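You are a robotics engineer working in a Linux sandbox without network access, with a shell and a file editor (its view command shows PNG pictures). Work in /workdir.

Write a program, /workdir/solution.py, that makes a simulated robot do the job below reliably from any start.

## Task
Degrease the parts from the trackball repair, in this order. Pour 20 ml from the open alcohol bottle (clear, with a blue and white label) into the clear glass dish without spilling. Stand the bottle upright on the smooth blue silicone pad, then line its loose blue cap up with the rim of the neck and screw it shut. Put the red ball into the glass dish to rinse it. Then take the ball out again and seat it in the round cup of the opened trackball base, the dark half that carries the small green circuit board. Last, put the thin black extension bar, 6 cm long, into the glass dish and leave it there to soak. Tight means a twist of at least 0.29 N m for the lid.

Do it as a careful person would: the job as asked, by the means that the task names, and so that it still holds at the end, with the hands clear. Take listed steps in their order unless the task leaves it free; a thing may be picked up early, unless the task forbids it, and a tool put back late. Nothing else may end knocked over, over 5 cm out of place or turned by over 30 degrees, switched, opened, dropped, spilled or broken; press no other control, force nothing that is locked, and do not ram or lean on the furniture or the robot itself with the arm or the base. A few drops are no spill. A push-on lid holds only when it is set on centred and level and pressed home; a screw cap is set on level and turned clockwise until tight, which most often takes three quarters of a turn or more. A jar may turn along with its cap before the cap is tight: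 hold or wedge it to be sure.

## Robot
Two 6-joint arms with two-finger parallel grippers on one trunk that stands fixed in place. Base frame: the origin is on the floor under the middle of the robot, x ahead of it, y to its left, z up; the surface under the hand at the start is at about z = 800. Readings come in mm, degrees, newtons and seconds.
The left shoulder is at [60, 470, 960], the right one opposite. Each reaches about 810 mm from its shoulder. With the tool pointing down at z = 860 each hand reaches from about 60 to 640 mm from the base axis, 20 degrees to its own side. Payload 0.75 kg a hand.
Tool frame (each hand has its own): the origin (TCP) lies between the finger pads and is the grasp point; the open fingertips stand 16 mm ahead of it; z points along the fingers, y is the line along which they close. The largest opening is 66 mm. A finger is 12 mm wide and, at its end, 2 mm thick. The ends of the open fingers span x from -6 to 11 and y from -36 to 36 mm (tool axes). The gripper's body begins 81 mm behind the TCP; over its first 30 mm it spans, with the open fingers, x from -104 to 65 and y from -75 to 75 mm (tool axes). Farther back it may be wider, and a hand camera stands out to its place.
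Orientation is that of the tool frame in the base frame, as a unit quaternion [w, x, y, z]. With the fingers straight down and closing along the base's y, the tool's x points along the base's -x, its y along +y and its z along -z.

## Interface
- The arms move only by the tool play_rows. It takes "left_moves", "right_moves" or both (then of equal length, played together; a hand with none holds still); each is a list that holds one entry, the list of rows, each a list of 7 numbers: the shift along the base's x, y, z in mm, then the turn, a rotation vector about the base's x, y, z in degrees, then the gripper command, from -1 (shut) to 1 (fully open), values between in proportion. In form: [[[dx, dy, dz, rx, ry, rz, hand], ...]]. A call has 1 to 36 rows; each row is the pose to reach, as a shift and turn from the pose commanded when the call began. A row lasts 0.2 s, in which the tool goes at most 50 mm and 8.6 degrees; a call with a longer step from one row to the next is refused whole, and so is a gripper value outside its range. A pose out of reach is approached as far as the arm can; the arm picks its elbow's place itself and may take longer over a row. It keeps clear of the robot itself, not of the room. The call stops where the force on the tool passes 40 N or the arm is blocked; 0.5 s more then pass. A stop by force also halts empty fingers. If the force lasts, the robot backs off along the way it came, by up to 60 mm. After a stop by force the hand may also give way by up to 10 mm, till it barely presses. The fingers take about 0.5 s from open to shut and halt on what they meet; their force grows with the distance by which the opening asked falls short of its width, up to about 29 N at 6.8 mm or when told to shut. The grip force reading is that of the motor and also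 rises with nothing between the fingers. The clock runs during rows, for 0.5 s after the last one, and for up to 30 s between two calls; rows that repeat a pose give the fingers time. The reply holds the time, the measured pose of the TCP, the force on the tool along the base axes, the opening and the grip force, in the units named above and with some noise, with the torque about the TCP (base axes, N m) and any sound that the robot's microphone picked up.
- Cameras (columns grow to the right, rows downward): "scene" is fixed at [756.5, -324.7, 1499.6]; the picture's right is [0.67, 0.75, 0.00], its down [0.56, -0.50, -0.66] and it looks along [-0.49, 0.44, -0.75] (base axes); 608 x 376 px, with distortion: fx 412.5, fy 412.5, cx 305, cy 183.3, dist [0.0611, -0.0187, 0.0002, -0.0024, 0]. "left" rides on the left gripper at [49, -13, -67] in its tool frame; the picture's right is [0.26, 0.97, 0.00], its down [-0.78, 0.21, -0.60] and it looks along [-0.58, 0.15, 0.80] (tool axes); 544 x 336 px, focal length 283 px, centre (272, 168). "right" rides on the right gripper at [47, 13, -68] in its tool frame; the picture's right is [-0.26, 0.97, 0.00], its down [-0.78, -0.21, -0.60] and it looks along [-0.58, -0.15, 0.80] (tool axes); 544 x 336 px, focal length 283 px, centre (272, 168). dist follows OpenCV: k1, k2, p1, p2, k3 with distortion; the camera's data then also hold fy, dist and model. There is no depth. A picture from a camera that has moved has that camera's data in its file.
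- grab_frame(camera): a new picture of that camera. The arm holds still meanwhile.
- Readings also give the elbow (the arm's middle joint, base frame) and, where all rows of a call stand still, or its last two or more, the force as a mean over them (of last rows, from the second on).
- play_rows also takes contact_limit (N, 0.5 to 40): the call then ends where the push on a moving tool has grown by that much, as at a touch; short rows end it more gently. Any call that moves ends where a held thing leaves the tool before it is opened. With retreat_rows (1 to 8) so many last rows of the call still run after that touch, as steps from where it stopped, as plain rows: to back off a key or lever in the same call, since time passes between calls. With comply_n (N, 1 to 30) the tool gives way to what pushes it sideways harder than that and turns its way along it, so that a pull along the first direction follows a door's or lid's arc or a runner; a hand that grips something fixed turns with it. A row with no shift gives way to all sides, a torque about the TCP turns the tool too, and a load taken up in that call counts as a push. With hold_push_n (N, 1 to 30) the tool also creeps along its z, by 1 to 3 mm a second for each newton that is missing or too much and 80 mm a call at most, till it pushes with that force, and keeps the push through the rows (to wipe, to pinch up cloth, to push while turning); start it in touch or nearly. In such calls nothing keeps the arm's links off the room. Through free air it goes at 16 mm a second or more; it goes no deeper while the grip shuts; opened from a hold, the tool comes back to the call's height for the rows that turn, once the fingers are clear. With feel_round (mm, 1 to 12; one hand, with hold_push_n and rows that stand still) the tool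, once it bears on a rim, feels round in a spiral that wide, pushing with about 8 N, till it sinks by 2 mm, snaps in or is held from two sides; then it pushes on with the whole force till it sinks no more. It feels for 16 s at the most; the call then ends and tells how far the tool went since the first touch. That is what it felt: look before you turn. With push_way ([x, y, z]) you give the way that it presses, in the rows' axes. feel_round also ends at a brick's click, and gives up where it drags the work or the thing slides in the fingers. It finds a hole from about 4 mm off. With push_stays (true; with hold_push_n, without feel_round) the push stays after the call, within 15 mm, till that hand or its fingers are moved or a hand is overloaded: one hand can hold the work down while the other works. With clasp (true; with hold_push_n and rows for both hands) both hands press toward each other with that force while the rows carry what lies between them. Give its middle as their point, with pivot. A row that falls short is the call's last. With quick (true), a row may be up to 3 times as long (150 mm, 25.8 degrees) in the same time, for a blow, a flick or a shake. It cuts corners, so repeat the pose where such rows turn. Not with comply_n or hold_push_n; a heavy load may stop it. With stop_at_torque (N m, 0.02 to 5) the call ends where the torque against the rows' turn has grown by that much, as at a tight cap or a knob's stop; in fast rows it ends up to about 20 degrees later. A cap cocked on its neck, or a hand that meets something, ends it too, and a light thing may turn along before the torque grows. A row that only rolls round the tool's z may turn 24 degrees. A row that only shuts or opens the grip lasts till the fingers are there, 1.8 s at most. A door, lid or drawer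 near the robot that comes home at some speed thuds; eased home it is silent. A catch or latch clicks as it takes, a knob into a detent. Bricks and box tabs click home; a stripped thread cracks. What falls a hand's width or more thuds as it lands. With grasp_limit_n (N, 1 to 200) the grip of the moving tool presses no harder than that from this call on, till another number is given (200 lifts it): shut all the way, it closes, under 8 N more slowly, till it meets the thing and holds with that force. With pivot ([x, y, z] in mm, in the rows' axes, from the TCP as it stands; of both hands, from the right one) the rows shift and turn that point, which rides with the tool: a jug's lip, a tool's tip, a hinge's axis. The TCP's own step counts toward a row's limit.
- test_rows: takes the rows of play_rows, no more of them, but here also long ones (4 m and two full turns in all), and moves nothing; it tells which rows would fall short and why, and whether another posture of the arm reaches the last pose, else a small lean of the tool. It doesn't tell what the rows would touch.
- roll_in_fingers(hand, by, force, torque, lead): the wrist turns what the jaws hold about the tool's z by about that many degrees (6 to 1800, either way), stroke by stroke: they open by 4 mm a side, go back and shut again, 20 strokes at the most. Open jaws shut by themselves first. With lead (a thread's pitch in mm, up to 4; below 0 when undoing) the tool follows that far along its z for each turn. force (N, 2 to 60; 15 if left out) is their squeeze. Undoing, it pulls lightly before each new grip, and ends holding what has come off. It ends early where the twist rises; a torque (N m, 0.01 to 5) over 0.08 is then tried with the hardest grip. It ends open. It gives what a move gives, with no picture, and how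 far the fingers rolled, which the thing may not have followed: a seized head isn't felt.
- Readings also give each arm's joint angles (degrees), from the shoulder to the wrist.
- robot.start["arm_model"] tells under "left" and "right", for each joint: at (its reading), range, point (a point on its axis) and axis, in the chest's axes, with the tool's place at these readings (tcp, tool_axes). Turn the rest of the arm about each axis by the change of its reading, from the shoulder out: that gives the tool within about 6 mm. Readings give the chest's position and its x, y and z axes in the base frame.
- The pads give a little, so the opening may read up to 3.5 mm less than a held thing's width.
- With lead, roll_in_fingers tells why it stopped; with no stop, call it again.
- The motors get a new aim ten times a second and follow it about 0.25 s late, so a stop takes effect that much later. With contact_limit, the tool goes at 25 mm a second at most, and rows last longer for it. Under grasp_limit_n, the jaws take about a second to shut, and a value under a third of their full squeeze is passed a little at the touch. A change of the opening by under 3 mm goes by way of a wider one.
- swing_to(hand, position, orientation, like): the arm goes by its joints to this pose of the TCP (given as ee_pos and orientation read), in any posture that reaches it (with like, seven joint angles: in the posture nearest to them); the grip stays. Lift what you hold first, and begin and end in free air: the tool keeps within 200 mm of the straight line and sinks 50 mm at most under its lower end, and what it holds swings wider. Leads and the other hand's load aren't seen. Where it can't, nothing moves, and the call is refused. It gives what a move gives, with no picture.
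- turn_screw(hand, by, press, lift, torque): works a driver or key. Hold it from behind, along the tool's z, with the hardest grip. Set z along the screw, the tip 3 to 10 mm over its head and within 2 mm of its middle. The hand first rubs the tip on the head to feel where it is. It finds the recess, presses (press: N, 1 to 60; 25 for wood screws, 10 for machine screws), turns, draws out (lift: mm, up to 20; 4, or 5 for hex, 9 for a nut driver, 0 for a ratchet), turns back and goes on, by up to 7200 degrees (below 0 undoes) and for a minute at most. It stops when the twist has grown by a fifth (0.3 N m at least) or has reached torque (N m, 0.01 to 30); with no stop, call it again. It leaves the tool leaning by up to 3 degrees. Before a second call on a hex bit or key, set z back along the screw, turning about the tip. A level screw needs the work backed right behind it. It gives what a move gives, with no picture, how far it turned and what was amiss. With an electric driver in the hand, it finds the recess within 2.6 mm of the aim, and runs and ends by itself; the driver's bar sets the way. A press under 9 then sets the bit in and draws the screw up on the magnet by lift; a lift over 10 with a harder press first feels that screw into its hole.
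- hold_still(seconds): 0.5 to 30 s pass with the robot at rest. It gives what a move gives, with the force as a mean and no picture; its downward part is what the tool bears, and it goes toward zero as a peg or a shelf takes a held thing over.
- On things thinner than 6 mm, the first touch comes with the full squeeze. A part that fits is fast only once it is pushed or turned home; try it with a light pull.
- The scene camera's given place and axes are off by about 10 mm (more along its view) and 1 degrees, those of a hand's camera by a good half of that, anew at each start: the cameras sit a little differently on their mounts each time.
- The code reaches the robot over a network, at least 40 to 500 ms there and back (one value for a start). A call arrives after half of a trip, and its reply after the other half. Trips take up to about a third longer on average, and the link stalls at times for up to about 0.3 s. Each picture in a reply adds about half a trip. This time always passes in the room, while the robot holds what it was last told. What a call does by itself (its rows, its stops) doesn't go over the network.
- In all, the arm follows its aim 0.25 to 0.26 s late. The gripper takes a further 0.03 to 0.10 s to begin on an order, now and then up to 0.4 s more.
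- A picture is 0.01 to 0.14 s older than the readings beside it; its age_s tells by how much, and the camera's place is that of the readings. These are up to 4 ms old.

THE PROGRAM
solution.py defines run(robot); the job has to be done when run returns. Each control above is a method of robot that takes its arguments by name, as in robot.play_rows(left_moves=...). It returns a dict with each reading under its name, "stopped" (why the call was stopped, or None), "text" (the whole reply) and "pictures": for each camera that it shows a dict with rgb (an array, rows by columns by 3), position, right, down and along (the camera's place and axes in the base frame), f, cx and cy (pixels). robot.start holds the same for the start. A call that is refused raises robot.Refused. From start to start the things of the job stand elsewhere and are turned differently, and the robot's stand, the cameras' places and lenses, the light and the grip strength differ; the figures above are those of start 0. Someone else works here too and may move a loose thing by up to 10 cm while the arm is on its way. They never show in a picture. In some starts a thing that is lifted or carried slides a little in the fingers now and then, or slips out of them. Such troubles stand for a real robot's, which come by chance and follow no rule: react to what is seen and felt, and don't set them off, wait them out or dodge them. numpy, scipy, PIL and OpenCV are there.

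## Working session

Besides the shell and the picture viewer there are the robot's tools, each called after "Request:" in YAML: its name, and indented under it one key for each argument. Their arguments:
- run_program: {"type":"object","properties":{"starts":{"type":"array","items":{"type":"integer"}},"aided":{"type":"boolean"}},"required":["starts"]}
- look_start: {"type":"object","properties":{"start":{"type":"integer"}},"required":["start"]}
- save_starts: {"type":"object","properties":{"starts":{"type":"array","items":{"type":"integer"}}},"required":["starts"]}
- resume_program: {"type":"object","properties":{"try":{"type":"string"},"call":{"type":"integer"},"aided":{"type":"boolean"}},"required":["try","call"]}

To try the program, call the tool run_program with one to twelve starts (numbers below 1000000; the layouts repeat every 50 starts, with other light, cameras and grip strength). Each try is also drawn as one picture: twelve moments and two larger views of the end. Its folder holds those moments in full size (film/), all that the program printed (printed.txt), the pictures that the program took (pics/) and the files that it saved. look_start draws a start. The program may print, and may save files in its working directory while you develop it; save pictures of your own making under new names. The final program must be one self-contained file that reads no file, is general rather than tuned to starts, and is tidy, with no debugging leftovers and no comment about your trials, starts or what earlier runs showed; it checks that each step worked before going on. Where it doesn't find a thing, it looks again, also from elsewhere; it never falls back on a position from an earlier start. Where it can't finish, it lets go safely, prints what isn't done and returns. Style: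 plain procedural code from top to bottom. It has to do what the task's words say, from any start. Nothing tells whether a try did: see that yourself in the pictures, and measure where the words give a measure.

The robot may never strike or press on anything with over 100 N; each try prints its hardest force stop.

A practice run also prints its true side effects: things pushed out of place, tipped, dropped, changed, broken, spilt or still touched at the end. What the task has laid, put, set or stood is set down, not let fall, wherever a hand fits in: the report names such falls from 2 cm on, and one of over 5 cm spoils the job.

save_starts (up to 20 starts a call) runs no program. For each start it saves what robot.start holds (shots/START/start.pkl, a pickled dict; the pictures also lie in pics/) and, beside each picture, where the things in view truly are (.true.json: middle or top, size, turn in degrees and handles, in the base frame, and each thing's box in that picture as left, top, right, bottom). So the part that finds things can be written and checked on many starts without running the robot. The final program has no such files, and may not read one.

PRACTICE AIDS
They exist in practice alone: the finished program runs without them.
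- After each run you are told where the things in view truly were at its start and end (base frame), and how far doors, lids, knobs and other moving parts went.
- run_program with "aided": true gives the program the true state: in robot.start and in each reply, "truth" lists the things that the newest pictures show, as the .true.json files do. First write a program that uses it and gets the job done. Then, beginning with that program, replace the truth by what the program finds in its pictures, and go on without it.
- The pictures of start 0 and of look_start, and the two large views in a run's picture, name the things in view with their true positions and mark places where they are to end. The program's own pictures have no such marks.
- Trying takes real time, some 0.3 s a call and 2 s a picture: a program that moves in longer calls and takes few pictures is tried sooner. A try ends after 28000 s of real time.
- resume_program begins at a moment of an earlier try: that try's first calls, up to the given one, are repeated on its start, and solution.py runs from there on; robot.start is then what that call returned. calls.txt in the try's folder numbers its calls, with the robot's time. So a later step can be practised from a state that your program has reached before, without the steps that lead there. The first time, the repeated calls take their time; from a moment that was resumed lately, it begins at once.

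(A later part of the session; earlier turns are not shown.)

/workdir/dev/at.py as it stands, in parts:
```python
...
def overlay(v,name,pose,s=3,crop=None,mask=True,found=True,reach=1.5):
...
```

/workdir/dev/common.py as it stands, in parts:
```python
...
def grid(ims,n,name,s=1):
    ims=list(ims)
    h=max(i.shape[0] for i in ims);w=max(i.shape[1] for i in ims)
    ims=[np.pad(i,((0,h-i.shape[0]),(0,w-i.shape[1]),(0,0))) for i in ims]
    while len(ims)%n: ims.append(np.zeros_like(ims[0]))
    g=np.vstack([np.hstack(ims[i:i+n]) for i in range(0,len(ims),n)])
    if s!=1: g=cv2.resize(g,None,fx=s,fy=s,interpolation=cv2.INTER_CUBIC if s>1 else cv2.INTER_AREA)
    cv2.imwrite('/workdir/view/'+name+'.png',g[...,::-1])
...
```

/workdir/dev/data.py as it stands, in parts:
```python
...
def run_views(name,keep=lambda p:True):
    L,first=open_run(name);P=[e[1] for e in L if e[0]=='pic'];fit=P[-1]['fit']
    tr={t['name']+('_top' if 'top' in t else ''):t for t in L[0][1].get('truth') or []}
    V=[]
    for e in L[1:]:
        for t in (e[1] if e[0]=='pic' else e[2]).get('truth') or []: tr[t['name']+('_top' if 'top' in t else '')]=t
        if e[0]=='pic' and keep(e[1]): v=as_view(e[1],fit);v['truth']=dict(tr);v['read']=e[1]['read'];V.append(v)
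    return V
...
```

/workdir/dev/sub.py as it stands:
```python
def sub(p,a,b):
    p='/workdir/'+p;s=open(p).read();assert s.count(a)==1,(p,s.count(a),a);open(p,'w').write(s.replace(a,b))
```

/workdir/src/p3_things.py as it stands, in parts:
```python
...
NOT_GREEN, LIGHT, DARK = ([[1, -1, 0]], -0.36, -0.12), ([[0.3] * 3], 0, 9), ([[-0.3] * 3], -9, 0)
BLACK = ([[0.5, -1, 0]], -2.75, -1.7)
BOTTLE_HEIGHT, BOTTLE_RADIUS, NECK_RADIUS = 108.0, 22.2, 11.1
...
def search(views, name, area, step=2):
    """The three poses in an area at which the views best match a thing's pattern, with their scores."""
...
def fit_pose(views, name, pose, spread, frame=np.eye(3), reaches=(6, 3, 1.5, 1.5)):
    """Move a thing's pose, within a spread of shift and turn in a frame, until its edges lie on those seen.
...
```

```bash
cd /workdir && cat src/p5_pour.py
```

```text
# ---------------------------------------------------------------- pouring

DOSE = 20.0
BORE, BOTTLE_FLOOR = 21.0, 1.5
LIP_HEAD = 2.75  # how far the liquid stands over the lip when the flow has died down
WINDOW = 86.0  # the gap between the ends of the label
ROUND, LEVELS = np.arange(0, 360, 3.0), np.arange(28, 70, 0.2)


def within(angles, middle, half):
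    return abs((angles - middle + 180) % 360 - 180) < half


def unrolled(view, heights):
    """The bottle's wall as a picture (rows are heights, columns go round), and which columns show."""
    foot = place_of("bottle")
    pixels = project(view, foot + np.array([circle(BOTTLE_RADIUS - 0.7, height, ROUND) for height in heights]))
    shown = within(ROUND, heading_of(view["place"] - foot), 60) & (sample(view["free"], pixels).min(0) > 0.99)
    return sample(view["rgb"], pixels), shown


def window_votes(view):
    """For each direction round the bottle, how well a gap in the label there agrees with a view."""
    wall, shown = unrolled(view, np.linspace(BAND[0] + 3, BAND[1] - 3, 4))
    bare = np.where(np.median(tint(wall, BLUE), 0) < 0.17, 1, -1) * shown
    return np.array([bare[within(ROUND, middle, WINDOW / 2)].sum() for middle in ROUND])


def level_votes(view, window):
    """For each height, the signs of the liquid's rim: a straight bright line, or an edge with light above it."""
    wall, shown = unrolled(view, LEVELS)
    shown &= within(ROUND, window, WINDOW / 2 - 5)
    if shown.sum() < 7:
        return 0
    light = np.log(wall[:, shown].mean(2) + 10)
    edge, line = (gaussian_filter1d(light - light.mean(0), 2.5, axis=0, order=k) for k in (1, 2))
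    return np.maximum(np.percentile(edge - 5 * line, 30, axis=1), 0) * min(shown.sum() / 14, 1)


def level_plans(target, headings):
    """Poses from which a hand's camera looks at the bottle's side, a little from above."""
    for heading in headings:
        eye = target + 165 * about_z(heading) @ about_y(-22)[:, 0]
        for lean, swing in ((34, 0), (24, 0), (50, 0), (50, 25), (50, -25)):
            axes = facing(heading + 180 + swing, lean)
            yield from ((side, [(eye - axes @ state["mount"][side][0], axes)], heading) for side in ("right", "left"))


def measure_fill():
    """How many ml the standing bottle holds, read through the gap in its label."""
    target = locate("bottle") + 50 * UP
    windows, levels, tried = np.zeros(len(ROUND)), np.zeros(len(LEVELS)), []
    for lead in (3.5, 3, 2.5, 2.2, 2, 1.8, 1.6):
        window = state.get("window", bearing("right", target) + 180)
        headings = window + np.array([0, 20, -20, 35, -35, 50, -50, 65, -65, 80, -80])
        side, (pose,), heading = choose(level_plans(target, [h for h in headings if not within(np.array(tried), h, 12).any()]))
        park(OTHER[side])
        set_opening(side, OPENING)
        travel(side, *pose)
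        view = look(side)
        confirm(view, "bottle")
        tried.append(heading)
        windows += window_votes(view)
        state["window"] = ROUND[windows.argmax()]
        levels += level_votes(view, state["window"])
        level = LEVELS[levels.argmax()]
        if levels.max() > max(0.006, lead * levels[abs(LEVELS - level) > 3].max()):
            return np.pi * BORE**2 * (level - BOTTLE_FLOOR) / 1000
    raise Trouble("the level in the bottle cannot be read")


def tilt_that_leaves(volume):
    """The tilt at which the bottle can hold no more than so many ml."""
    heights = np.arange(BOTTLE_FLOOR, BOTTLE_HEIGHT, 0.1)
    bores = np.interp(heights, [70, 75, 80, 90, 93], [BORE, 20, 17.5, 12, 10.2])
    tilts = np.radians(np.arange(92, 45, -0.25))[:, None]
    depths = ((BOTTLE_HEIGHT - heights) * np.cos(tilts) + LIP_HEAD) / np.sin(tilts) - bores[-1]
    wet = np.clip(depths / bores, -1, 1)
    volumes = (bores**2 * (np.arccos(-wet) + wet * np.sqrt(1 - wet**2))).sum(1) * 0.1 / 1000
    return np.interp(volume, volumes, np.degrees(tilts[:, 0]))


def take_bottle(lean):
    """Grasp the bottle from the side, by choice with the fingers at this lean, and lift it."""
    place = locate("bottle") + MIDDLE["bottle"] * UP
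    poses = [(place, facing(bearing("right", place) + swing, lean))
             for lean in (lean, 55, 64, 72, 45) for swing in (30, 25, 35, 20, 45, 15, 55, 10, 65, -30, -45)]
    _, (_, (place, axes)) = choose((("right", [approach(*pose), pose]) for pose in poses), but=["bottle"])
    state["things"]["bottle"] = place_of("bottle"), about_z(heading_of(axes[:, 2]))
    grasp("right", "bottle", place, axes)
    lift("right", 30)
    check_hold("right")


def tipping(mouth, heading, tilt, lift=30.0):
    """The tool pose that tips the held bottle toward a heading, its mouth over a place and its heel at a height."""
    axes = about_z(heading) @ about_y(tilt)
    height = TABLE + lift + BOTTLE_HEIGHT * axes[2, 2] - BOTTLE_RADIUS * axes[2, 0]
    middle = at_height(mouth, height) - (BOTTLE_HEIGHT - MIDDLE["bottle"]) * axes[:, 2]
    return holding_at("right", middle, axes @ state["held"]["right"]["pose"][1].T)


def bottle_now():
    """The held bottle's mouth, heading and tilt."""
    foot, axes = held_pose("right")
    heading = heading_of(np.cross(axes[:, 1], UP))
    return foot + BOTTLE_HEIGHT * axes[:, 2], heading, np.degrees(np.arctan2(-axes[2, 0], axes[2, 2]))


def bottle_path(*stations):
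    """Tool poses that take the held bottle through stations (mouth, heading, tilt)."""
    return [tipping(*(a + (b - a) * share for a, b in zip(start, end)))
            for start, end in zip((bottle_now(), *stations), stations) for share in np.linspace(0, 1, 7)[1:]]


def pour_plans(dish):
    """The heading changes only while the bottle is tipped, when the wrist is well bent."""
    for swing in (0, 10, -10, 20, -20, 30, -30):
        heading = bearing("left", dish) + 90 + swing
        mouth = dish - 8 * about_z(heading)[:, 0]
        path = bottle_path((mouth, bottle_now()[1], 45), (mouth, heading, 55), (mouth, heading, 65))
        yield "right", path + [tipping(mouth, heading, 85)], mouth, heading


def stand_plans(middle, pulls):
    mouth, _, tilt = bottle_now()
    for pull in pulls:
        foot = middle + pull * unit(at_height(SHOULDER["right"] - middle, 0))
        for swing in (30, 25, 35, 20, 45, 15, 55, 10, 0):
            heading = bearing("right", foot) + swing
            path = bottle_path((mouth, heading, min(tilt, 45)), (foot, heading, 0))
            yield "right", path + [tipping(foot, heading, 0, 0)], foot, heading


def stand_bottle(middle, pulls=(15, 30)):
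    """Stand the held bottle on the bench, by one of the pulls nearer to the shoulder than a place."""
    _, path, foot, heading = choose(stand_plans(middle, pulls), but=["bottle"])
    move("right", path[:-1], 15, 4)
    check_hold("right")
    state["window"] += heading - heading_of(state["held"]["right"]["from"][1][:, 2])
    set_down("right", foot + MIDDLE["bottle"] * UP, tipping(foot, heading, 0)[1])
    release("right")
    draw_back("right")


def watch_tilt():
    """See from the side how the bottle really lies."""
    check_hold("right")
    pose, support, _ = fit_pose([look("left")], "bottle", held_pose("right"), [3, 1, 3, 1, 3, 1], tool_pose("right")[1], (6, 3, 1.5, 1))
    if support < 0.1:
        raise Trouble("the bottle's tilt cannot be seen")
    unslipped = tool_pose("right")[1] @ state["held"]["right"]["from"][1].T @ state["things"]["bottle"][1]
    if abs(turn_between(unslipped, pose[1]) @ unslipped[:, 1]) < 2:
        pose = grip_point("bottle", pose) - MIDDLE["bottle"] * unslipped[:, 2], unslipped
    note_hold("right", pose)


def tip_out(dish, tilt):
    """Tip the held bottle over the dish to a tilt, wait for the flow to die down, and tip it back."""
    _, path, mouth, heading = choose(pour_plans(dish), but=["bottle"])
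    move("right", path[:-1], 15, 4)
    target = at_height(mouth - 45 * about_z(heading)[:, 0], TABLE + 55)
    _, (pose,) = choose((("left", [aiming("left", target, facing(heading - 90 + swing, lean), distance)])
                         for swing in (-22, -10, 0, 15) for distance in (215, 245, 275) for lean in (34, 42)), but=["bottle"])
    travel("left", *pose)
    mouth = mouth + confirm(look("left"), "dish")
    for stage in (tilt - 9, tilt - 2.5, tilt - 0.8, tilt):
        watch_tilt()
        move("right", [tipping(mouth, heading, step) for step in np.linspace(bottle_now()[2], stage, 13)[1:]], 5, 0.6)
    for _ in range(4):
        order("hold_still", seconds=3)
        watch_tilt()
        if bottle_now()[2] > tilt + 0.7:
            break
        if bottle_now()[2] < tilt - 0.3:
            move("right", [tipping(mouth, heading, tilt)], 5, 0.3)
    move("right", [tipping(mouth, heading, 60)], 10, 3)
    park("left")


def pour():
    """Pour the dose and stand the bottle on the pad, where its level tells whether more is needed."""
    allowance = 0
    for attempt in range(4):
        fill = measure_fill()
        rest = state.setdefault("rest", fill - DOSE)
        if fill < rest + 2:
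            print("Poured %.1f ml." % (rest + DOSE - fill))
            return
        allowance += min(fill - rest - 1, 4) * (attempt > 0)
        pad, dish = locate("pad"), locate("dish")
        take_bottle(np.clip(apart(dish, SHOULDER["right"]) / 5 - 40, 57, 72))
        tip_out(dish, tilt_that_leaves(rest - allowance))
        stand_bottle(at_height(pad, MAT))
    raise Trouble("too little comes out of the bottle")


def stand_on_pad():
    """Make sure that the bottle stands well within the pad."""
    for _ in range(3):
        pad = locate("pad")
        if apart(locate("bottle"), pad) < 37:
            return
        take_bottle(60)
        stand_bottle(at_height(pad, MAT))
    raise Trouble("the bottle does not stay on the pad")
```

```bash
cd /workdir && cat src/p6_cap.py src/p7_parts.py
```

```text
# ---------------------------------------------------------------- the cap

CAP_DEPTH = 12.0  # how far the cap's middle is held ahead of the grasp point
CAP_SEAT = BOTTLE_HEIGHT - 10  # where its rim rests on the thread
THREAD_PITCH = 3.0
TIGHT = 0.29


def take_cap():
    locate("cap", "left")
    point = grip_point("cap")
    turns = [facing(bearing("left", point) + swing, lean, roll)
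             for lean in (0, 8, 15, 22, 30, 38) for swing, roll in ((0, 0), (30, 0), (-30, 0), (70, 0), (-70, 0))]
    poses = [(point - CAP_DEPTH * axes[:, 2], axes) for axes in turns]
    _, (_, pose) = choose((("left", [approach(*pose), pose]) for pose in poses), GRIP_OPENING["cap"], ["cap"])
    grasp("left", "cap", *pose)
    lift("left", 15)
    check_hold("left")


def steady_bottle():
    """Hold the standing bottle with nearly level fingers, which leaves room for the other hand above."""
    foot = place_of("bottle")
    turns = [facing(bearing("right", foot) + swing, 85) for swing in (25, 32, 18, 40, -25, -35, 50)]
    poses = [(foot + 67 * UP + 3 * axes[:, 2], axes) for axes in turns]
    _, (_, pose) = choose((("right", [approach(*pose), pose]) for pose in poses), but=["bottle", "cap"])
    grasp("right", "bottle", *pose)


def cap_over_neck(height):
    """The left hand's pose that holds the cap level on the bottle's axis, its rim at a height over the foot."""
    foot, axes = held_pose("right")
    relative = state["held"]["left"]["pose"][1]
    tool_axes = about_z(bearing("left", foot) + 15 - heading_of(np.cross(relative[1], UP))) @ relative.T
    return holding_at("left", foot + (height + MIDDLE["cap"]) * axes[:, 2], tool_axes)


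def line_up():
    """See in one picture where the cap sits in the fingers and where the neck is below it."""
    check_hold("left")
    view = look("left")
    fingers = robot_parts(view, ["left"])
    (rim, axes), _, _ = fit_pose([mask_view(view, fingers)], "cap", held_pose("left"), [3, 3, 3, 1, 5, 0], tool_pose("left")[1])
    note_hold("left", (rim, axes))
    pose, support, _ = fit_pose([mask_view(view, fingers + [rim + CAP @ axes.T], 9)], "neck",
                                (held_pose("right")[0], np.eye(3)), [3, 3, 0, 0, 0, 0], reaches=(4, 2, 1, 1))
    if support < 0.25:
        raise Trouble("the neck cannot be seen under the cap")
    note_hold("right", pose)


def set_cap_on():
    """Line the held cap up with the rim of the neck and lower it, circling if it rests on the rim."""
    travel("left", *cap_over_neck(BOTTLE_HEIGHT + 24), speed=20)
    for _ in range(4):
        move("left", [cap_over_neck(BOTTLE_HEIGHT + 16)], 6)
        line_up()
        for height in (11, 7, 3):
            move("left", [cap_over_neck(BOTTLE_HEIGHT + height)], 3)
        for radius in (0, 1.7, 3):
            place, axes = cap_over_neck(BOTTLE_HEIGHT - 3.5)
            ring = circle(radius, 0, np.arange(0, 390 * bool(radius), 30))
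            move("left", [(place + step, axes) for step in ring] + [cap_over_neck(BOTTLE_HEIGHT - 6)], 3, free=False)
            if (held_pose("left")[0] - held_pose("right")[0])[2] < BOTTLE_HEIGHT - 3 and grips("left", "cap"):
                move("left", [cap_over_neck(CAP_SEAT - 1.5)], 3, free=False)
            if (held_pose("left")[0] - held_pose("right")[0])[2] < BOTTLE_HEIGHT - 5.5:
                release("left")
                state["turned"] = 0
                return
        move("left", [cap_over_neck(BOTTLE_HEIGHT + 24)], 8)
    raise Trouble("the cap does not go onto the neck")


def twist():
    return state["reading"]["left_wrist_torque"][2]


def screw_stroke(middle):
    """Take a fresh grip on the cap and turn it clockwise as far as the wrist goes. True once it is tight."""
    def hand(angle, press=0.0):
        sunk = THREAD_PITCH * min(state["turned"], 300) / 360
        return middle + (CAP_DEPTH - sunk - press) * UP, facing(bearing("left", middle) + 148 - angle)

    move("left", [(hand(0)[0], about_z(angle) @ facing(bearing("left", middle))) for angle in
                  np.linspace(-read_joints("left")[5], 158, 8)], 10, 8)
    settle("left", *hand(-8), 1.0)
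    move("left", [hand(0)])
    idle = twist()
    set_opening("left", 0)
    if not grips("left", "cap"):
        raise Trouble("the cap is not on the neck")
    angle, firm = 0, 0
    while angle < 305 and twist() - idle < 1.65 * TIGHT and firm < 4:
        step = 3 if twist() - idle > 0.3 * TIGHT else 10
        angle += step
        state["turned"] += step
        move("left", [hand(angle, 2.5)], 10, 8, free=False)
        firm = firm + 1 if twist() - idle > 1.2 * TIGHT else 0
    tight = twist() - idle > 1.2 * TIGHT
    move("left", [hand(angle - 1)], free=False)
    set_opening("left", GRIP_OPENING["cap"])
    return tight


def cap_on_bottle():
    """The cap's height over the bottle's foot and its tilt, if it is seen on the neck."""
    foot = locate("bottle")
    side, (pose,) = choose(("right", [aiming("right", foot + 90 * UP, facing(bearing("right", foot) + swing, lean), 175)])
                           for swing in (0, 20, -20) for lean in (25, 35))
    park("left")
    travel(side, *pose)
    view = look(side)
    confirm(view, "bottle")
    foot = place_of("bottle")
    if np.median(tint(sample(view["rgb"], project(view, foot + circle(7, BOTTLE_HEIGHT - 1))), BLUE)) < 0.15:
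        return None
    (rim, axes), _, _ = fit_pose([view], "cap", (foot + CAP_SEAT * UP, np.eye(3)), [0.5, 0.5, 3, 4, 4, 0])
    return rim[2] - foot[2], np.degrees(np.arccos(min(axes[2, 2], 1)))


def screw_cap():
    if cap_on_bottle() is None:
        take_cap()
        waiting = place_of("bottle") + 130 * unit(at_height(SHOULDER["left"] - place_of("bottle"), 0))
        travel("left", at_height(waiting, TRAVEL_HEIGHT), tool_pose("left")[1], speed=20)
    steady_bottle()
    if "left" in state["held"]:
        set_cap_on()
    foot, axes = held_pose("right")
    middle = foot + (CAP_SEAT + MIDDLE["cap"]) * axes[:, 2]
    if apart(tool_pose("left")[0], middle) > 30:
        set_opening("left", GRIP_OPENING["cap"])
        travel("left", middle + 40 * UP, facing(bearing("left", middle)))
    if not any(screw_stroke(middle) for _ in range(3)):
        raise Trouble("the cap does not tighten")
    state["things"].pop("cap", None)
    park("left")
    release("right")
    draw_back("right")
    seat = cap_on_bottle()
    if seat is None or seat[0] > CAP_SEAT + 1.5 or seat[1] > 7:
        raise Trouble("the cap does not sit square on the neck")


# ---------------------------------------------------------------- the ball and the bar

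DISH_FLOOR = 4.0
BALL_DEPTH = 10.0  # how far the ball's middle is held ahead of the grasp point


def tip_drop(axes, ahead):
    """How far the fingertips reach below a point that lies so far ahead of the grasp point."""
    return (16 - ahead) * -axes[2, 2] + 6 * abs(axes[2, 0])


def ball_plans(side, point):
    for lean in (0, 10, 20, 28, 35, 41, 46, 50, 54):
        for swing in (0, 35, -35, 70, -70):
            axes = facing(bearing(side, point) + swing, lean)
            pose = point - BALL_DEPTH * axes[:, 2], axes
            yield side, [pose, approach(*pose), (pose[0] + 30 * UP, axes)], lean


def move_ball(goal, target):
    """Take the ball to a point over a target with the hand that reaches both most easily."""
    locate("ball")
    point = grip_point("ball")
    options = [[best_plan(ball_plans(side, end), GRIP_OPENING["ball"], ["ball"]) for end in (point, goal + 10 * UP)]
               for side in ("right", "left")]
    options = [option for option in options if all(plan for plan, _ in option)]
    if not options:
        raise Trouble("no hand reaches both the ball and the %s" % target)
    (pick, _), (put, _) = max(options, key=lambda option: min(room - plan[2] / 4 for plan, room in option))
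    side, axes = pick[0], put[1][0][1]
    grasp(side, "ball", *pick[1][0])
    lift(side, 28)
    carry(side, goal + 42 * UP - 60 * at_height(axes[:, 2], 0), axes)
    goal = goal + confirm(look(side), target)
    if target == "base":
        goal = goal + (tip_drop(axes, BALL_DEPTH) + 0.5) * UP
    move(side, [holding_at(side, goal + 28 * UP, axes)], 15)
    set_down(side, goal, axes)
    release(side)
    draw_back(side)
    locate(target, side)
    locate("ball", side)


def rinse_ball():
    move_ball(locate("dish") + (DISH_FLOOR + BALL_RADIUS) * UP, "dish")
    if apart(place_of("ball"), place_of("dish")) > DISH_RADIUS - 10:
        raise Trouble("the ball is not in the dish")


def seat_ball():
    move_ball(locate("base") + (CUP_FLOOR + BALL_RADIUS) * UP, "base")
    if length(place_of("ball") - place_of("base") - CUP_FLOOR * UP) > 9:
        raise Trouble("the ball is not in the cup")


def bar_plans(side):
    """Grasps across the bar. The fingers may meet it a little askew, and then turn it as they close."""
    place, bar_axes = state["things"]["bar"]
    choices = [(lean, skew, roll) for lean in range(0, 46, 5) for skew in (0, 9, -9, 18, -18) for roll in (0, 12, -12, 24, -24)]
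    for lean, skew, roll in sorted(choices, key=lambda choice: np.abs(choice) @ [1, 0.7, 0.4]):
        for end in (0, 180):
            axes = facing(heading_of(bar_axes[:, 0]) + end + skew + roll, lean, roll)
            pose = place + tip_drop(axes, 13) * UP - 13 * axes[:, 2], axes
            yield side, [pose, approach(*pose), (pose[0] + 45 * UP, axes)]


def laying_plans(side, point):
    relative = state["held"][side]["pose"][1]
    for swing in (-30, 0, -50, 30, -70, 50, 70):
        axes = about_z(bearing(side, point) + swing - heading_of(np.cross(relative[1], UP))) @ relative.T
        pose = holding_at(side, point, axes)
        yield side, [pose, approach(*pose), (pose[0] + 40 * UP, axes)]


def soak_bar():
    goal = locate("dish") + (DISH_FLOOR + BAR_RADIUS) * UP
    locate("bar")
    side, ((place, axes), *_) = choose(bar_plans("right"), GRIP_OPENING["bar"])
    grasp(side, "bar", place - 1.5 * UP, axes)
    along = unit(np.cross(axes[:, 1], UP))
    bar_axes = np.c_[along, axes[:, 1], np.cross(along, axes[:, 1])]
    note_hold(side, (grip_point("bar", held_pose(side)) - BAR_RADIUS * bar_axes[:, 2], bar_axes))
    lift(side, 20)
    check_hold(side)
    axes = choose(laying_plans(side, goal), GRIP_OPENING["bar"])[1][0][1]
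    carry(side, goal + 35 * UP, axes)
    set_down(side, goal + confirm(look(side), "dish"), axes)
    release(side)
    draw_back(side)
    look(side)
    locate("dish")


# ---------------------------------------------------------------- the job

def put_back(side):
    """Set down what a hand holds where it was taken from."""
    name, (point, axes) = state["held"][side]["name"], state["held"][side]["from"]
    if grips(side, name) and length(grip_point(name, held_pose(side)) - point) > 8:
        if name == "bottle":
            return stand_bottle(point - MIDDLE[name] * UP, (0, 15))
        carry(side, point + 30 * UP, axes)
        set_down(side, point, axes)
    release(side)
    draw_back(side)


def clear_hands():
    """Let go of everything safely and park both arms."""
    for side in SIDES:
        if side not in state["held"]:
            set_opening(side, max(state["opening"][side], gap(side) + 15))
    park("left")
    for side in ("right", "left"):
        if side in state["held"]:
            put_back(side)
        park(side)
        set_opening(side, OPENING)


def attempt(step, tries):
    """Try a step until it works. Returns None, or what went wrong the last time."""
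    for _ in range(tries):
        try:
            return step()
        except (Trouble, state["robot"].Refused) as trouble:
            reason = str(trouble)
            print("Setback: %s." % reason)
            if step is not clear_hands and attempt(clear_hands, 3):
                break
    return reason


def run(robot):
    begin(robot)
    steps = [("look over the bench", survey),
             ("pour 20 ml into the glass dish", pour),
             ("stand the bottle on the pad", stand_on_pad),
             ("screw the cap shut", screw_cap),
             ("rinse the ball in the dish", rinse_ball),
             ("seat the ball in the trackball's cup", seat_ball),
             ("leave the bar in the dish", soak_bar),
             ("take the hands clear", clear_hands)]
    for number, (_, step) in enumerate(steps):
        reason = attempt(step, 5)
        if reason:
            print("Not done, because %s: %s." % (reason, "; ".join(what for what, _ in steps[number:])))
            return
    print("The job is done.")
```

```bash
cd /workdir && cat dev/hooks.py dev/mk.sh dev/sub.py dev/s.py dev/v.sh; cat dev/at.py; ls; ls dev; nproc; free -g
```

```text
# ======================= development hooks =======================
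import pickle, time, traceback
LOG=[];OUT=open('out.txt','w')
def say(*a): print(*a,file=OUT,flush=True)
def f(v,fm='%.1f'): return '['+' '.join(fm%x for x in np.ravel(v))+']'
_order=order
import copy,os
STATES={}
def order(name,**kw):
    STATES[NCALL[0]]=pickle.dumps(({k:v for k,v in state.items() if k not in('robot','reading','views','map')},{k:v for k,v in state['reading'].items() if k not in('pictures','truth','text')},TRUTH))
    r=_order(name,**kw)
    if r.get('truth'):
        for t in r['truth']: TRUTH[t['name']+('_top' if 'top' in t else '')]=t
    NCALL[0]+=1
    if name=='grab_frame':
        cam=kw['camera'];p=dict(r['pictures'][cam]);p.update(cam=cam,tag=TAG[0],truth=r.get('truth'),call=NCALL[0],
            read={k:v for k,v in state['reading'].items() if k not in('pictures','truth','text')},fit={s:v.copy() for s,v in state['fit'].items()})
        LOG.append(('pic',p))
    else: LOG.append((name,kw,{k:v for k,v in r.items() if k!='pictures'}))
    extra={k:v for k,v in r.items() if not (k.startswith(('left_','right_','chest')) or 'joints allow' in k or k in('stopped','text','truth','pictures','time_s','taken','stops so far'))}
    if r['stopped'] or extra: say('  !!',NCALL[0],name,r['stopped'] or '',extra)
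    return r
TRUTH={};TAG=[''];NCALL=[0]
def snap(cam,tag=''):
    TAG[0]=tag;order('grab_frame',camera=cam);TAG[0]=''
def tc(n): t=TRUTH[n];return np.array(t.get('centre') or t['top'],float)
def tell(*names):
    for n in names: say('  T',NCALL[0],state['reading']['time_s'],{k:v for k,v in TRUTH.get(n,{}).items() if k not in('size','box')})
def where(side,p=None,R=None,tag=''):
    a,B=tool_pose(side);q=read_joints(side)
    say('  @',NCALL[0],tag,side,f(a),*(['err',f(a-p),f(turn_between(R,B))] if p is not None else []),'q',f(q,'%.0f'),'lag',f(joints_near(side,*state['aim'][side],q)-q,'%.2f'),'F',f(state['reading'][side+'_wrist_force']),'M',f(state['reading'][side+'_wrist_torque'],'%.2f'),'gap',gap(side))
CAL0={'left':np.array([0.57, -0.22, 0.38, -1.81, -0.92, -2.65, -1.29, 1.41, 0.75, -5.6, -2.3, -9.17, -0.08, -0.21, -0.0]),
 'right':np.array([-1.03, -0.61, 0.71, 3.33, -1.79, 1.77, -2.62, -1.5, 2.23, 1.57, 7.61, 2.64, -0.11, -0.51, 0.03])}
_run=globals().get('run')
def run(robot):
    LOG.append(('start',robot.start))
    for t in robot.start.get('truth') or []: TRUTH[t['name']+('_top' if 'top' in t else '')]=t
    try:
        if 'exp' in globals(): begin(robot);exp(robot)
        else: _run(robot)
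    except Exception: say(traceback.format_exc());print('EXCEPTION',traceback.format_exc()[-200:])
    finally: pickle.dump(LOG,open('log.pkl','wb'));pickle.dump(STATES,open('states.pkl','wb'))
def go(side,p,R,speed=35,spin=7,n=0,tag='',**kw):
    p=np.array(p,float);glide(side,[(p,R)],speed,spin,**kw);where(side,p,R,tag)
    if n: settle(side,p,R,n);where(side,p,R,'  settled')
def restore(runname,call):
    st,rd,tr=pickle.loads(pickle.load(open('/workdir/runs/%s/states.pkl'%runname,'rb'))[call])
    state.update(st);TRUTH.update(tr);NCALL[0]=call
    if 'time_s' not in state['reading']: state['reading']=rd

_fit=fit_pose
NAMES={'neck':('alcohol bottle',54),'bottle':('alcohol bottle',54),'dish':('glass dish',11),'cap':('lid',8),'ball':('red trackball ball',17),'pad':('blue silicone pad_top',3),'bar':('black extension bar',3.7),'base':("trackball's ball cup_top",4)}
def fit_pose(views,name,pose,*a,**k):
    r=_fit(views,name,pose,*a,**k);p,R=r[0];n,h=NAMES[name];c=p+h*R[:,2]
    say('  fit',NCALL[0],name,''.join(v['camera'][0] for v in views),f(c),'moved',f(c-pose[0]-h*pose[1][:,2]),'tilt %.1f'%np.degrees(np.arccos(min(R[2,2],1))),'sup %.2f vis %.2f'%r[1:],*(['err',f(c-tc(n)),'T',TRUTH[n].get('tilt')] if n in TRUTH else []))
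    return r
_search=search
def search(views,name,*a):
    r=_search(views,name,*a);say('  search',NCALL[0],name,len(views),' '.join('%.2f%s'%(s,f(p[0][:2],'%.0f')) for s,p in r));return r
_best=best_plan
def best_plan(*a,**k):
    r=_best(*a,**k)
    if r[1]<COMFORT: say('  room %.1f'%r[1],r[0] and r[0][0],traceback.extract_stack()[-2].name,traceback.extract_stack()[-3].name)
    return r
def _wrap(name,show=lambda r:r):
    g=globals()[name]
    def w(*a,**k):
        say('>',NCALL[0],state['reading']['time_s'],name,*[x for x in a if isinstance(x,str)]);old=TAG[0];TAG[0]=name
        try: r=g(*a,**k)
        except Trouble as t: say('  TROUBLE',NCALL[0],name,t);raise
        finally: TAG[0]=old
        o=show(r)
        if o is not None: say('<',name,o)
        return r
    globals()[name]=w
def _t(*ns): return ' '.join('%s%s/%s/%s'%(n,f(tc(NAMES[n][0]),'%.0f'),TRUTH[NAMES[n][0]].get('tilt'),TRUTH[NAMES[n][0]].get('yaw')) for n in ns if NAMES[n][0] in TRUTH)
for _n in 'survey pour measure_fill take_bottle tip_out stand_bottle stand_on_pad screw_cap take_cap steady_bottle cap_on_bottle rinse_ball seat_ball soak_bar put_back clear_hands carry'.split(): _wrap(_n)
_wrap('watch_tilt',lambda r:'%.2f kin %.2f'%(bottle_now()[2],np.degrees(np.arccos((tool_pose('right')[1]@state['held']['right']['from'][1].T)[2,2]))));_wrap('set_cap_on',lambda r:_t('cap','bottle'));_wrap('screw_stroke',lambda r:'%s %s %s %s'%(r,state['turned'],_t('cap','bottle'),f([e[2]['left_wrist_torque'][2] for e in LOG[-45:] if e[0]=='play_rows'],'%.2f')))
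_grasp=grasp
def grasp(side,name,p,R):
    say('> grasp',side,name,'lean %.0f swing %.0f'%(np.degrees(np.arccos(-R[2,2])),heading_of(np.cross(R[:,1],UP))-bearing(side,p)));TAG[0]='grasp'
    try: _grasp(side,name,p,R)
    finally: where(side,p,R);say('   ',_t(name))
_release=release
def release(side):
    n=state['held'][side]['name'];where(side);a=_t(n);_release(side);say('< release',a,'->',_t(n))
#!/bin/bash
cd /workdir; cat src/p[0-9]*.py dev/hooks.py ${1:+dev/$1} > solution.py; python3 -m py_compile solution.py
def sub(p,a,b):
    p='/workdir/'+p;s=open(p).read();assert s.count(a)==1,(p,s.count(a),a);open(p,'w').write(s.replace(a,b))
"""s.py runs... : troubles with context, pushes of things, pour"""
import sys,re,glob,pickle,numpy as np
def short(l):
    l=re.sub(r' lag \[[^]]*\]','',l);l=re.sub(r'(fit \d+ \w+ \w+) \[[^]]*\]',r'\1',l)
    for x in ('np.float64',' tilt 0.0',' vis 1.00',' T None'): l=l.replace(x,'')
    return l.strip()[:200]
for pat in sys.argv[1:]:
  for d in sorted(glob.glob('/workdir/runs/%s*'%pat),key=lambda d:int(d.split('start')[1])):
    L=open(d+'/out.txt').read().split('\n');print('==',d.split('/')[-1],' '.join(l for l in open(d+'/printed.txt').read().split('\n') if not l.startswith('Setback'))[:70],*[l[13:] for l in L if l.startswith('< watch')][-1:])
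    seen={}
    for i,l in enumerate(L):
        if ('TROUBLE' in l and 'TROUBLE' not in L[i-1] and 'TROUBLE' not in L[i-3]) or '!!' in l or 'Error' in l:
            key=' '.join(l.split()[2:]);seen[key]=seen.get(key,0)+1
            if seen[key]<=1:
                ctx=[x for x in L[max(i-4,0):i] if x.split() and x.split()[0] in('fit','room','search')][-1:]
                print('  ',short(l),'<=',*map(short,ctx))
    if any(v>1 for v in seen.values()): print('   repeats',[(k[:30],v) for k,v in seen.items() if v>1])
    G=pickle.load(open(d+'/log.pkl','rb'));last={};ev=[]
    marks=[(int(l.split()[1]),l.split()[3]) for l in L if re.match(r'> \d+ ',l)]
    for c,e in enumerate(G):
        r=e[1] if e[0] in('pic','start') else e[2]
        for t in r.get('truth') or []:
            n=t['name']
            if 'centre' not in t or n not in('glass dish','trackball base','battery tester','small white dish','blue silicone pad','trackball top shell','grey and purple screwdriver','green grid mat'): continue
            p=np.array(t['centre'])
            if n in last and np.linalg.norm(p-last[n])>2.5: ev.append('%d %s %s %s'%(c,[m for k,m in marks if k<c][-1],n,(p-last[n]).astype(int)));last[n]=p
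            last.setdefault(n,p)
    if ev: print('   moved:','; '.join(ev[:8]))
#!/bin/bash
# v.sh run from-regex to-regex : shortened log
sed -n "/$2/,/$3/p" /workdir/runs/$1/out.txt | grep -v "search" | sed -e 's/ lag \[[^]]*\]//' -e 's/np.float64//g' -e 's/ tilt 0.0//' -e 's/ vis 1.00//' -e 's/ T None//' -e 's/\(fit [0-9]* [a-z]* [a-z]*\) \[[^]]*\]/\1/' | cut -c1-${4:-330}
from data import *
def at(run,call):
    """state just before the given picture call, and that picture's view"""
    L,first=open_run(run)
    st,rd,tr=pickle.loads(pickle.load(open('/workdir/runs/%s/states.pkl'%run,'rb'))[call-1])
    state.update(st)
    p=[e[1] for e in L if e[0]=='pic' and e[1]['call']==call][0]
    v=as_view(p);tr.update(v['truth']);v['truth']=tr
    return v
def overlay(v,name,pose,s=3,crop=None,mask=True,found=True,reach=1.5):
    im=u8(v['rgb']*((0.6+0.4*v['free'][...,None]) if mask else 1));im=cv2.resize(im,None,fx=s,fy=s,interpolation=cv2.INTER_CUBIC)
    p,R=pose
    for pts,col in edges_of(name,(v['place']-p)@R):
        X=p+pts@R.T;uv=project(v,X)
        n,t,c,sh=find_edge(v,X,col,reach)
        for a,nn,tt,cc in zip(uv,n,t,c):
            cv2.circle(im,tuple(np.int32((a+.5)*s)),1,(255,255,0) if cc>.5 else (255,0,0),-1)
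    if crop:
        c=np.int32((project(v,(p+MIDDLE[name]*R[:,2])[None])[0])*s);w,h=crop
        im=np.pad(im,((h,h),(w,w),(0,0)));c=np.clip(c,0,[v['rgb'].shape[1]*s,v['rgb'].shape[0]*s]);im=im[c[1]+h//2:c[1]+h+h//2,c[0]+w//2:c[0]+w+w//2]
    return im
__pycache__
dev
pics
runs
shots
solution.py
src
start0
view
at.py
ba0.py
ba1.py
common.py
data.py
det.py
e1.py
e2.py
e3.py
e4.py
e5.py
e6.py
e7.py
e8.py
e9.py
fr0.py
hooks.py
kin0.py
lev.py
lev2.py
lib0.py
lib1.py
lib2.py
mk.sh
obs.py
off.py
out.sh
pours.py
s.py
sh.py
slip.py
sub.py
t.py
t2.py
tr.py
v.sh
vol.py
2
               total        used        free      shared  buff/cache   available
Mem:               3           0           2           0           1           3
Swap:              0           0           0
```

```bash
cd /workdir && cat dev/obs.py dev/pours.py dev/det.py dev/slip.py dev/tr.py; ls runs | tail -20
```

```text
from at import *
import off,os
D=pickle.load(open('/tmp/obs.pkl','rb')) if os.path.exists('/tmp/obs.pkl') else {}
for d in sorted(glob.glob('/workdir/runs/*')):
    r=d.split('/')[-1]
    if int(r[:3])<17 or r in D or not os.path.exists(d+'/states.pkl'): continue
    L,_=open_run(r);S=pickle.load(open(d+'/states.pkl','rb'));D[r]=[]
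    P=[e[1] for e in L if e[0]=='pic' and e[1]['tag']=='watch_tilt']
    for a,b in list(zip(P[::2],P[1::2]))[2:8:2]:
        st,rd,tr=pickle.loads(S[a['call']]);state.update(st);V=[as_view(a),as_view(b)]
        un=tool_pose('right')[1]@st['held']['right']['from'][1].T@st['things']['bottle'][1]
        D[r].append((V,(grip_point('bottle',held_pose('right'))-58*un[:,2],un),tool_pose('right')[1],tr['alcohol bottle']['tilt']))
pickle.dump(D,open('/tmp/obs.pkl','wb'))
e0=off.edges_of
HEEL=np.vstack([circle(18.5,0),circle(20.8,1.5),circle(21.7,4),circle(21.7,14)])
def heel(name,eye):
    o=outline(HEEL,eye,70);k=o[:,2].argmax();o=np.roll(o,-k,0)
    return e0(name,eye)+[(o[o[:,2]<13.5],None)]
tl=lambda R:np.degrees(np.arccos(R[2,2]))
res={}
for nm,ed,views,sp in (('l',e0,[1],[3,1,3,.3,4,.3]),('lheel',heel,[1],[3,1,3,.3,4,.3]),('lheel3',heel,[1],[3,4,3,.1,4,.1]),('r',e0,[0],[5,1.5,5,.3,8,.3])):
    off.edges_of=ed;o=[]
    for r,X in D.items():
        if X: o.append(np.mean([tl(fit_pose([V[k] for k in views],'bottle',p,sp,R,(6,3,1.5,1))[0][1])-(tl(p[1]) if abs(tl(p[1])-T)<1.2 else T) for V,p,R,T in X]))
    print(nm,np.round(o,1),'%.2f %.2f'%(np.mean(o),np.std(o)))
print('T',np.round([np.mean([T-tl(p[1]) for V,p,R,T in X]) for X in D.values() if X],1))
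import glob,re,numpy as np,sys
R=[]
for d in sorted(glob.glob('/workdir/runs/0[1-9]*')):
    if d.split('/')[-1]<(sys.argv[1] if sys.argv[1:] else '017'): continue
    try: L=open(d+'/out.txt').read().split('\n')
    except: continue
    F=[(i,float(l.split()[2])) for i,l in enumerate(L) if l.startswith('< measure_fill')]
    if len(F)<2: continue
    W=[i for i,l in enumerate(L) if l.startswith('< watch')]
    if not W: continue
    after=[f for f in F if f[0]>W[0]]
    if not after: continue
    W=[i for i in W if i<after[0][0]][-2:]
    tl=lambda l:float(re.search(r'tilt ([\d.]+)',l)[1])
    v=np.mean([[float(L[i].split()[4]),tl(L[i-2]),tl(L[i-1]),float(L[i].split()[2])] for i in W],0)
    before=[f for f in F if f[0]<W[0]][-1][1]
    print(d[-11:],'kin %.1f r %.1f l %.1f used %.1f'%tuple(v),'fill %.1f rest %.1f poured %.1f'%(before,after[0][1],before-after[0][1]));R.append([*v,after[0][1]])
R=np.array(R);eq=83+(57.5-R[:,4])/3.7;ok=abs(R[:,0]-R[:,2])<2
for n,x in (('kin',R[:,0]),('r',R[:,1]),('l',R[:,2]),('r+l',R[:,1:3].mean(1)),('kin+r',R[:,:2].mean(1)),('all',R[:,:3].mean(1)),('used',R[:,3])): print(n,'bias %.2f sd %.2f'%((x-eq)[ok].mean(),(x-eq)[ok].std()),end=' | ')
from data import *
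import multiprocessing as mp
cv2.setNumThreads(1)
def job(r):
    out=[];V=run_views(r)
    for n in names:
        W=[v for v in V if v['tag']=='survey' and v['place'][2]>1100];t=time.time();C=search(W,n,BENCH,4 if n in ("pad","base") else 2)
        if r==R14[0] or C[0][0]-C[1][0]<.15 or length((C[0][1][0]-foot(V[0]['truth'],n))[:2])>12: print(r,n,len(W),'%.1f'%(time.time()-t),np.array([c[0] for c in C]),C[0][1][0]-foot(V[0]['truth'],n),C[1][1][0])
    for k,v in enumerate(V):
        for n in names:
            c=foot(v['truth'],n);t=time.time();C=search([v],n,(c[:2]-140,c[:2]+140));t=time.time()-t
            vis=np.mean(np.concatenate([sample(v['free'],project(v,c+p)) for p,_ in edges_of(n,v['place']-c)]))
            for rank,(s,pose) in enumerate(C):
                if s>0.15:
                    p,sup,sh=fit_pose([v],n,pose,np.array([8,8,1,0,0,8]));out.append((r,k,v['camera'],n,rank,s,sup,sh,p[0]-c,vis,t,unit(v['place']-c)[2],pose[0]))
                elif rank==0: out.append((r,k,v['camera'],n,0,s,0,0,pose[0]-c,vis,t,unit(v['place']-c)[2],pose[0]))
    return out
names=sys.argv[1:] or list(PATTERNS)
O=sum(mp.Pool(2).map(job,R14),[]);pickle.dump(O,open('/tmp/O.pkl','wb'))
for n in names:
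    A=[o for o in O if o[3]==n];good=[o for o in A if length(o[8])<22 and o[9]>.9 and o[11]>.5];bad=[o for o in A if length(o[8])>=25 and o[11]>.6]
    print(n,'t %.2f'%np.mean([o[10] for o in A]),'seen',sum(o[4]==0 and o[9]>.9 and o[11]>.5 for o in A),'found',len(good),'top',sum(o[4]==0 for o in good),'score',np.percentile([o[5] for o in good],[0,10,50]),'sup',np.percentile([o[6] for o in good],[0,10,50]))
    for o in sorted(bad,key=lambda o:-o[5]*o[6])[:2]: print('     bad',o[0][-2:],o[1],o[2],'%.2f %.2f %.2f'%o[5:8],o[12],'vis %.1f'%o[9])
"""true pose of held things in the tool frame, where it changes"""
from at import *
for pat in sys.argv[1:]:
  for d in sorted(glob.glob('/workdir/runs/%s*'%pat)):
    r=d.split('/')[-1];L,_=open_run(r);S=pickle.load(open(d+'/states.pkl','rb'));last={}
    marks=[(int(l.split()[1]),l.split()[3]) for l in open(d+'/out.txt') if l[:2]=='> ' and l[2].isdigit()]
    for c in sorted(S):
        if c==0 or L[c][0]=='pic': continue
        st,rd,tr=pickle.loads(S[c]);state.update(st);state['reading']=rd
        fresh={t['name'] for t in L[c][2].get('truth') or []}
        for side in SIDES:
            if side not in st['held']: last.pop(side,None);continue
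            n=st['held'][side]['name']
            if NAMES[n][0] not in fresh: continue
            t=tr[NAMES[n][0]];p,R=tool_pose(side);g=foot(tr,'pad')-st['things']['pad'][0];g[2]=0
            rel=(np.array(t['centre'])-g-p)@R
            kin=np.degrees(np.arccos(np.clip((R@st['held'][side]['from'][1].T)[2,2],-1,1)));dt=t['tilt']-kin if n in('bottle',) else 0
            if side in last and (length(rel-last[side][0])>2.8 or abs(dt-last[side][1])>2.2): print(r,c,[m for k,m in marks if k<c][-1],side,n,(rel-last[side][0]).round(1),'dtilt %.1f'%(dt-last[side][1]),'tilt',t['tilt'],'z',t['centre'][2],'gap',gap(side))
            last[side]=rel,dt
"""tr.py run first last side name... : calibrated tool pose, force and truth per call"""
from at import *
run,a,b,side=sys.argv[1],int(sys.argv[2]),int(sys.argv[3]),sys.argv[4]
L,_=open_run(run);S=pickle.load(open('/workdir/runs/%s/states.pkl'%run,'rb'))
for c in range(a,b+1):
    st,rd,tr=pickle.loads(S[c]);state.update(st);state['reading']=rd
    if L[c][0]=='pic': continue
    p,R=tool_pose(side);e=state['aim'][side][0]-read_pose(side)[0]
    print(c,len(L[c][1].get(side+'_moves',[[]])[0]),np.round(p,1),'aim-',np.round(e,1),'F',np.round(rd[side+'_wrist_force']).astype(int),'g',gap(side),*['%s %s/%s/%s'%(n,np.int32(tr[NAMES[n][0]].get('centre') or tr[NAMES[n][0]]['top']),tr[NAMES[n][0]].get('tilt'),tr[NAMES[n][0]].get('yaw')) for n in sys.argv[5:]])
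014_start5
014_start6
014_start7
015_start4
015_start7
016_start5
017_start5
017_start8
018_start5
018_start8
019_start3
019_start5
019_start8
019_start9
020_start10
020_start11
020_start12
020_start18
020_start19
020_start3
```

```bash
cd /workdir/dev && cat data.py off.py | head -80; python3 - <<'E'
from sub import sub
sub('src/p3_things.py','BLACK = ([[0.5, -1, 0]], -2.75, -1.7)','BLACK = ([[8, -8, 0], [0, -0.5, 0]], -2.8, -1.6)')
E
time python3 det.py bar
```

```text
from off import *
NAMES={'bottle':('alcohol bottle',54),'dish':('glass dish',11),'cap':('lid',8),'ball':('red trackball ball',17),'pad':('blue silicone pad_top',3),'bar':('black extension bar',4),'base':("trackball's ball cup_top",4)}
def foot(tr,n):
    t=tr[NAMES[n][0]];return np.array(t.get('centre') or t['top'],float)-[0,0,NAMES[n][1]]
def run_views(name,keep=lambda p:True):
    L,first=open_run(name);P=[e[1] for e in L if e[0]=='pic'];fit=P[-1]['fit']
    tr={t['name']+('_top' if 'top' in t else ''):t for t in L[0][1].get('truth') or []}
    V=[]
    for e in L[1:]:
        for t in (e[1] if e[0]=='pic' else e[2]).get('truth') or []: tr[t['name']+('_top' if 'top' in t else '')]=t
        if e[0]=='pic' and keep(e[1]): v=as_view(e[1],fit);v['truth']=dict(tr);v['read']=e[1]['read'];V.append(v)
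    return V
R14=['014_start%d'%s for s in range(2,8)]
"""offline access to the program's own functions"""
import pickle,glob,time,sys,json
from common import grid,label,draw,runlog,pics,load
for _f in sorted(glob.glob('/workdir/src/p[0-9]*.py')): exec(compile(open(_f).read(),_f,'exec'))
np.set_printoptions(linewidth=200,suppress=True,precision=2)
class FakeRobot:
    class Refused(Exception): pass
    def __init__(s,start): s.start=start
def open_run(name):
    L=runlog(name);begin(FakeRobot(L[0][1]))
    first=[make_view(c,p) for c,p in L[0][1]['pictures'].items()]
    return L,first
def as_view(p,fit=None):
    state['reading']=p['read']
    if fit is not None: state['fit']=dict(state['fit'],**fit)
    v=make_view(p['cam'],p);v['tag']=p.get('tag');v['call']=p.get('call');v['truth']={t['name']+('_top' if 'top' in t else ''):t for t in p.get('truth') or []};return v
def u8(a): return np.clip(a,0,255).astype(np.uint8)
014_start2 bar 5 4.7 [0.85 0.74 0.73] [4. 8. 0.] [ 480. -208.  803.]
014_start7 bar 5 4.5 [0.9  0.85 0.77] [-4.  2.  0.] [ 620. -142.  803.]
014_start3 bar 5 4.5 [0.92 0.78 0.76] [4. 0. 0.] [592. 102. 803.]
014_start5 bar 5 4.7 [0.85 0.79 0.78] [10.  0.  0.] [ 580. -218.  803.]
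014_start6 bar 5 4.7 [0.92 0.8  0.8 ] [6. 2. 0.] [ 744. -148.  803.]
bar t 0.13 seen 72 found 60 top 54 score [0.87 0.95 1.  ] sup [0.25 0.4  0.62]
     bad t3 0 left 0.95 0.62 1.00 [606. 118. 803.] vis 1.0
     bad t7 9 right 0.94 0.61 1.00 [690.  -8. 803.] vis 1.0
real	0m32.036s
user	0m56.800s
sys	0m4.407s
```

```bash
cd /workdir/dev && ./v.sh 020_start10 "screw_cap" "rinse_ball" 260; ./v.sh 020_start10 "soak_bar" "zzz" 200
```

```text
> 129 286.6 screw_cap
> 129 286.6 cap_on_bottle
  fit 132 bottle r moved [2.0 0.2 1.0] sup 0.60 err [6.4 -1.5 -0.5] T 0
  fit 134 bottle r moved [-0.2 -0.0 0.1] sup 0.68 err [6.1 -1.6 -0.4] T 0
> 134 293.0 take_cap
  fit 139 cap l moved [2.6 6.1 -0.2] sup 0.56 err [6.6 0.1 -0.2] T 0
  room 18.0 left choose take_cap
> grasp left cap lean 8 swing 0
  fit 142 cap l moved [0.5 -1.4 -0.9] sup 0.86 err [7.1 -1.3 -1.1] T 0
  fit 144 cap l moved [0.6 -0.4 -0.7] sup 0.94 err [7.7 -1.6 -1.8] T 0
  @ 146  left [466.5 19.4 820.3] err [1.0 -1.9 0.7] [-0.2 -0.2 0.2] q [-49 57 44 2 72 -2] F [-18.2 20.5 2.6] M [-0.26 -0.36 0.00] gap 26.6
    cap[459 20 808]/0/-90.0
  fit 148 cap l moved [-0.3 0.1 0.3] tilt 1.4 sup 0.97 vis 0.59 err [7.7 -2.3 -1.7] T 1
> 149 328.0 steady_bottle
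  room 20.5 right choose steady_bottle
> grasp right bottle lean 85 swing -25
  fit 152 bottle r moved [0.8 0.5 -0.9] sup 0.43 vis 0.80 err [7.0 -1.1 -1.3] T 0
  fit 154 bottle r moved [-1.0 -0.5 -0.3] sup 0.42 vis 0.89 err [5.9 -1.6 -1.6] T 0
  @ 156  right [416.6 124.5 866.4] err [1.0 0.4 -2.9] [-0.2 0.0 -0.2] q [68 57 71 -128 48 139] F [-6.3 -12.5 6.1] M [-0.01 -0.05 -0.18] gap 39.8
    bottle[408 123 857]/1/127.0
> 156 340.8 set_cap_on
  fit 159 cap l moved [0.3 0.0 -0.8] tilt 1.6 sup 0.92 vis 0.41 err [8.2 -1.9 -2.8] T 1
  fit 160 cap l moved [-0.2 -0.0 -0.0] tilt 1.8 sup 0.95 vis 0.59 err [8.1 -1.9 -2.8] T 1
  fit 160 neck l moved [2.3 -0.6 0.0] sup 0.87 vis 0.44 err [7.2 -2.3 -1.7] T 1
  @ 165  left [414.2 123.4 921.8] q [-46 24 85 6 63 -20] F [9.1 -10.4 -0.7] M [0.32 0.18 -0.04] gap 26.6
< release cap[408 124 910]/0/-72.0 -> cap[408 124 910]/1/-72.0
< set_cap_on cap[408 124 910]/1/-72.0 bottle[408 124 857]/1/127.0
> 166 353.6 screw_stroke
< screw_stroke True 276 cap[409 124 907]/0/14.0 bottle[409 124 857]/0/127.0 [0.11 0.02 0.04 0.08 -0.03 -0.04 0.04 -0.06 0.03 -0.07 0.06 0.05 0.11 0.04 0.08 0.08 0.05 0.09 0.07 0.09 0.13 0.09 0.05 0.07 0.10 0.13 0.06 0.10 0.03 0.07 0.10 0.14 0.10 0.12 0.09 0.05
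  @ 204  right [418.0 124.6 865.8] q [68 58 71 -128 48 139] F [0.3 0.8 2.5] M [-0.07 0.02 0.04] gap 39.7
< release bottle[409 124 857]/0/127.0 -> bottle[409 124 857]/0/127.0
> 207 412.2 cap_on_bottle
  fit 210 bottle r moved [-0.2 -1.9 1.1] sup 0.46 err [5.7 -2.0 -0.4] T 0
  fit 212 bottle r moved [0.0 0.2 0.1] sup 0.47 err [5.7 -1.8 -0.3] T 0
  fit 212 cap r moved [-0.1 0.3 -2.4] tilt 2.2 sup 0.78 err [5.6 -1.5 -0.6] T 0
< cap_on_bottle ((95.64637031113466), (2.193411876888392))
> 212 422.3 rinse_ball
> 285 562.7 soak_bar
  fit 290 dish r moved [0.0 0.1 -0.4] sup 0.97 err [6.5 -1.0 -0.4] T 0
  fit 293 bar r moved [-1.3 -0.6 -0.1] sup 0.54 err [6.7 -2.6 -0.4] T 90
> grasp right bar lean 30 swing -33
  fit 296 bar r moved [-0.2 -0.8 0.2] sup 0.55 vis 0.97 err [6.5 -3.3 -0.1] T 90
  fit 298 bar r moved [-0.5 0.3 0.1] sup 0.52 err [6.0 -3.0 -0.0] T 90
  @ 302  right [560.7 -54.4 821.7] err [2.2 0.2 3.5] [0.4 -0.7 0.3] q [43 53 57 -18 46 45] F [12.8 11.7 8.9] M [-0.21 0.26 -0.12] gap 6.2
    bar[558 -52 807]/90/-82.0
  fit 304 bar r moved [1.7 0.1 1.2] tilt 6.8 sup 0.50 vis 0.38 err [8.1 0.6 0.7] T 91
  room 12.3 right choose soak_bar
> 304 597.1 carry right
  fit 307 dish r moved [0.4 -0.1 -0.1] sup 0.81 vis 0.44 err [6.9 -1.1 -0.5] T 0
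  fit 308 bar r moved [-0.3 -2.1 2.4] tilt 2.6 sup 0.59 vis 0.34 err [7.2 -1.3 3.1] T 95
  @ 311  right [321.2 -121.7 822.1] q [43 23 111 36 41 -88] F [-2.0 -1.9 9.2] M [-0.04 -0.18 0.00] gap 6.2
< release bar[313 -119 808]/90/14.0 -> bar[311 -119 808]/90/14.0
  fit 319 dish r moved [-0.8 0.8 -0.4] sup 0.99 err [6.1 -1.3 -0.4] T 0
> 319 626.5 clear_hands
```

```bash
cd /workdir/dev && cat > t.py <<'E'
from at import *
ims=[]
for r,k,c in (('014_start3',0,[606,118]),('014_start7',9,[690,-8])):
    V=run_views(r);v=V[k]
    C=search([v],'bar',(np.array(c)-30.,np.array(c)+30.))
    p,sup,sh=fit_pose([v],'bar',C[0][1],np.array([8,8,1,0,0,8]));print(C[0][0],sup)
    ims.append(overlay(v,'bar',p,s=2,mask=False))
for r in ('020_start10','020_start3'):
    V=run_views(r,lambda p:p['tag']=='soak_bar')
    for v in V[-2:]: ims.append(cv2.resize(u8(v['rgb']),None,fx=2,fy=2))
grid(ims,2,'a')
E
python3 t.py
```

```text
0.9486716389656067 0.6237314939498901
0.939624547958374 0.609375
```

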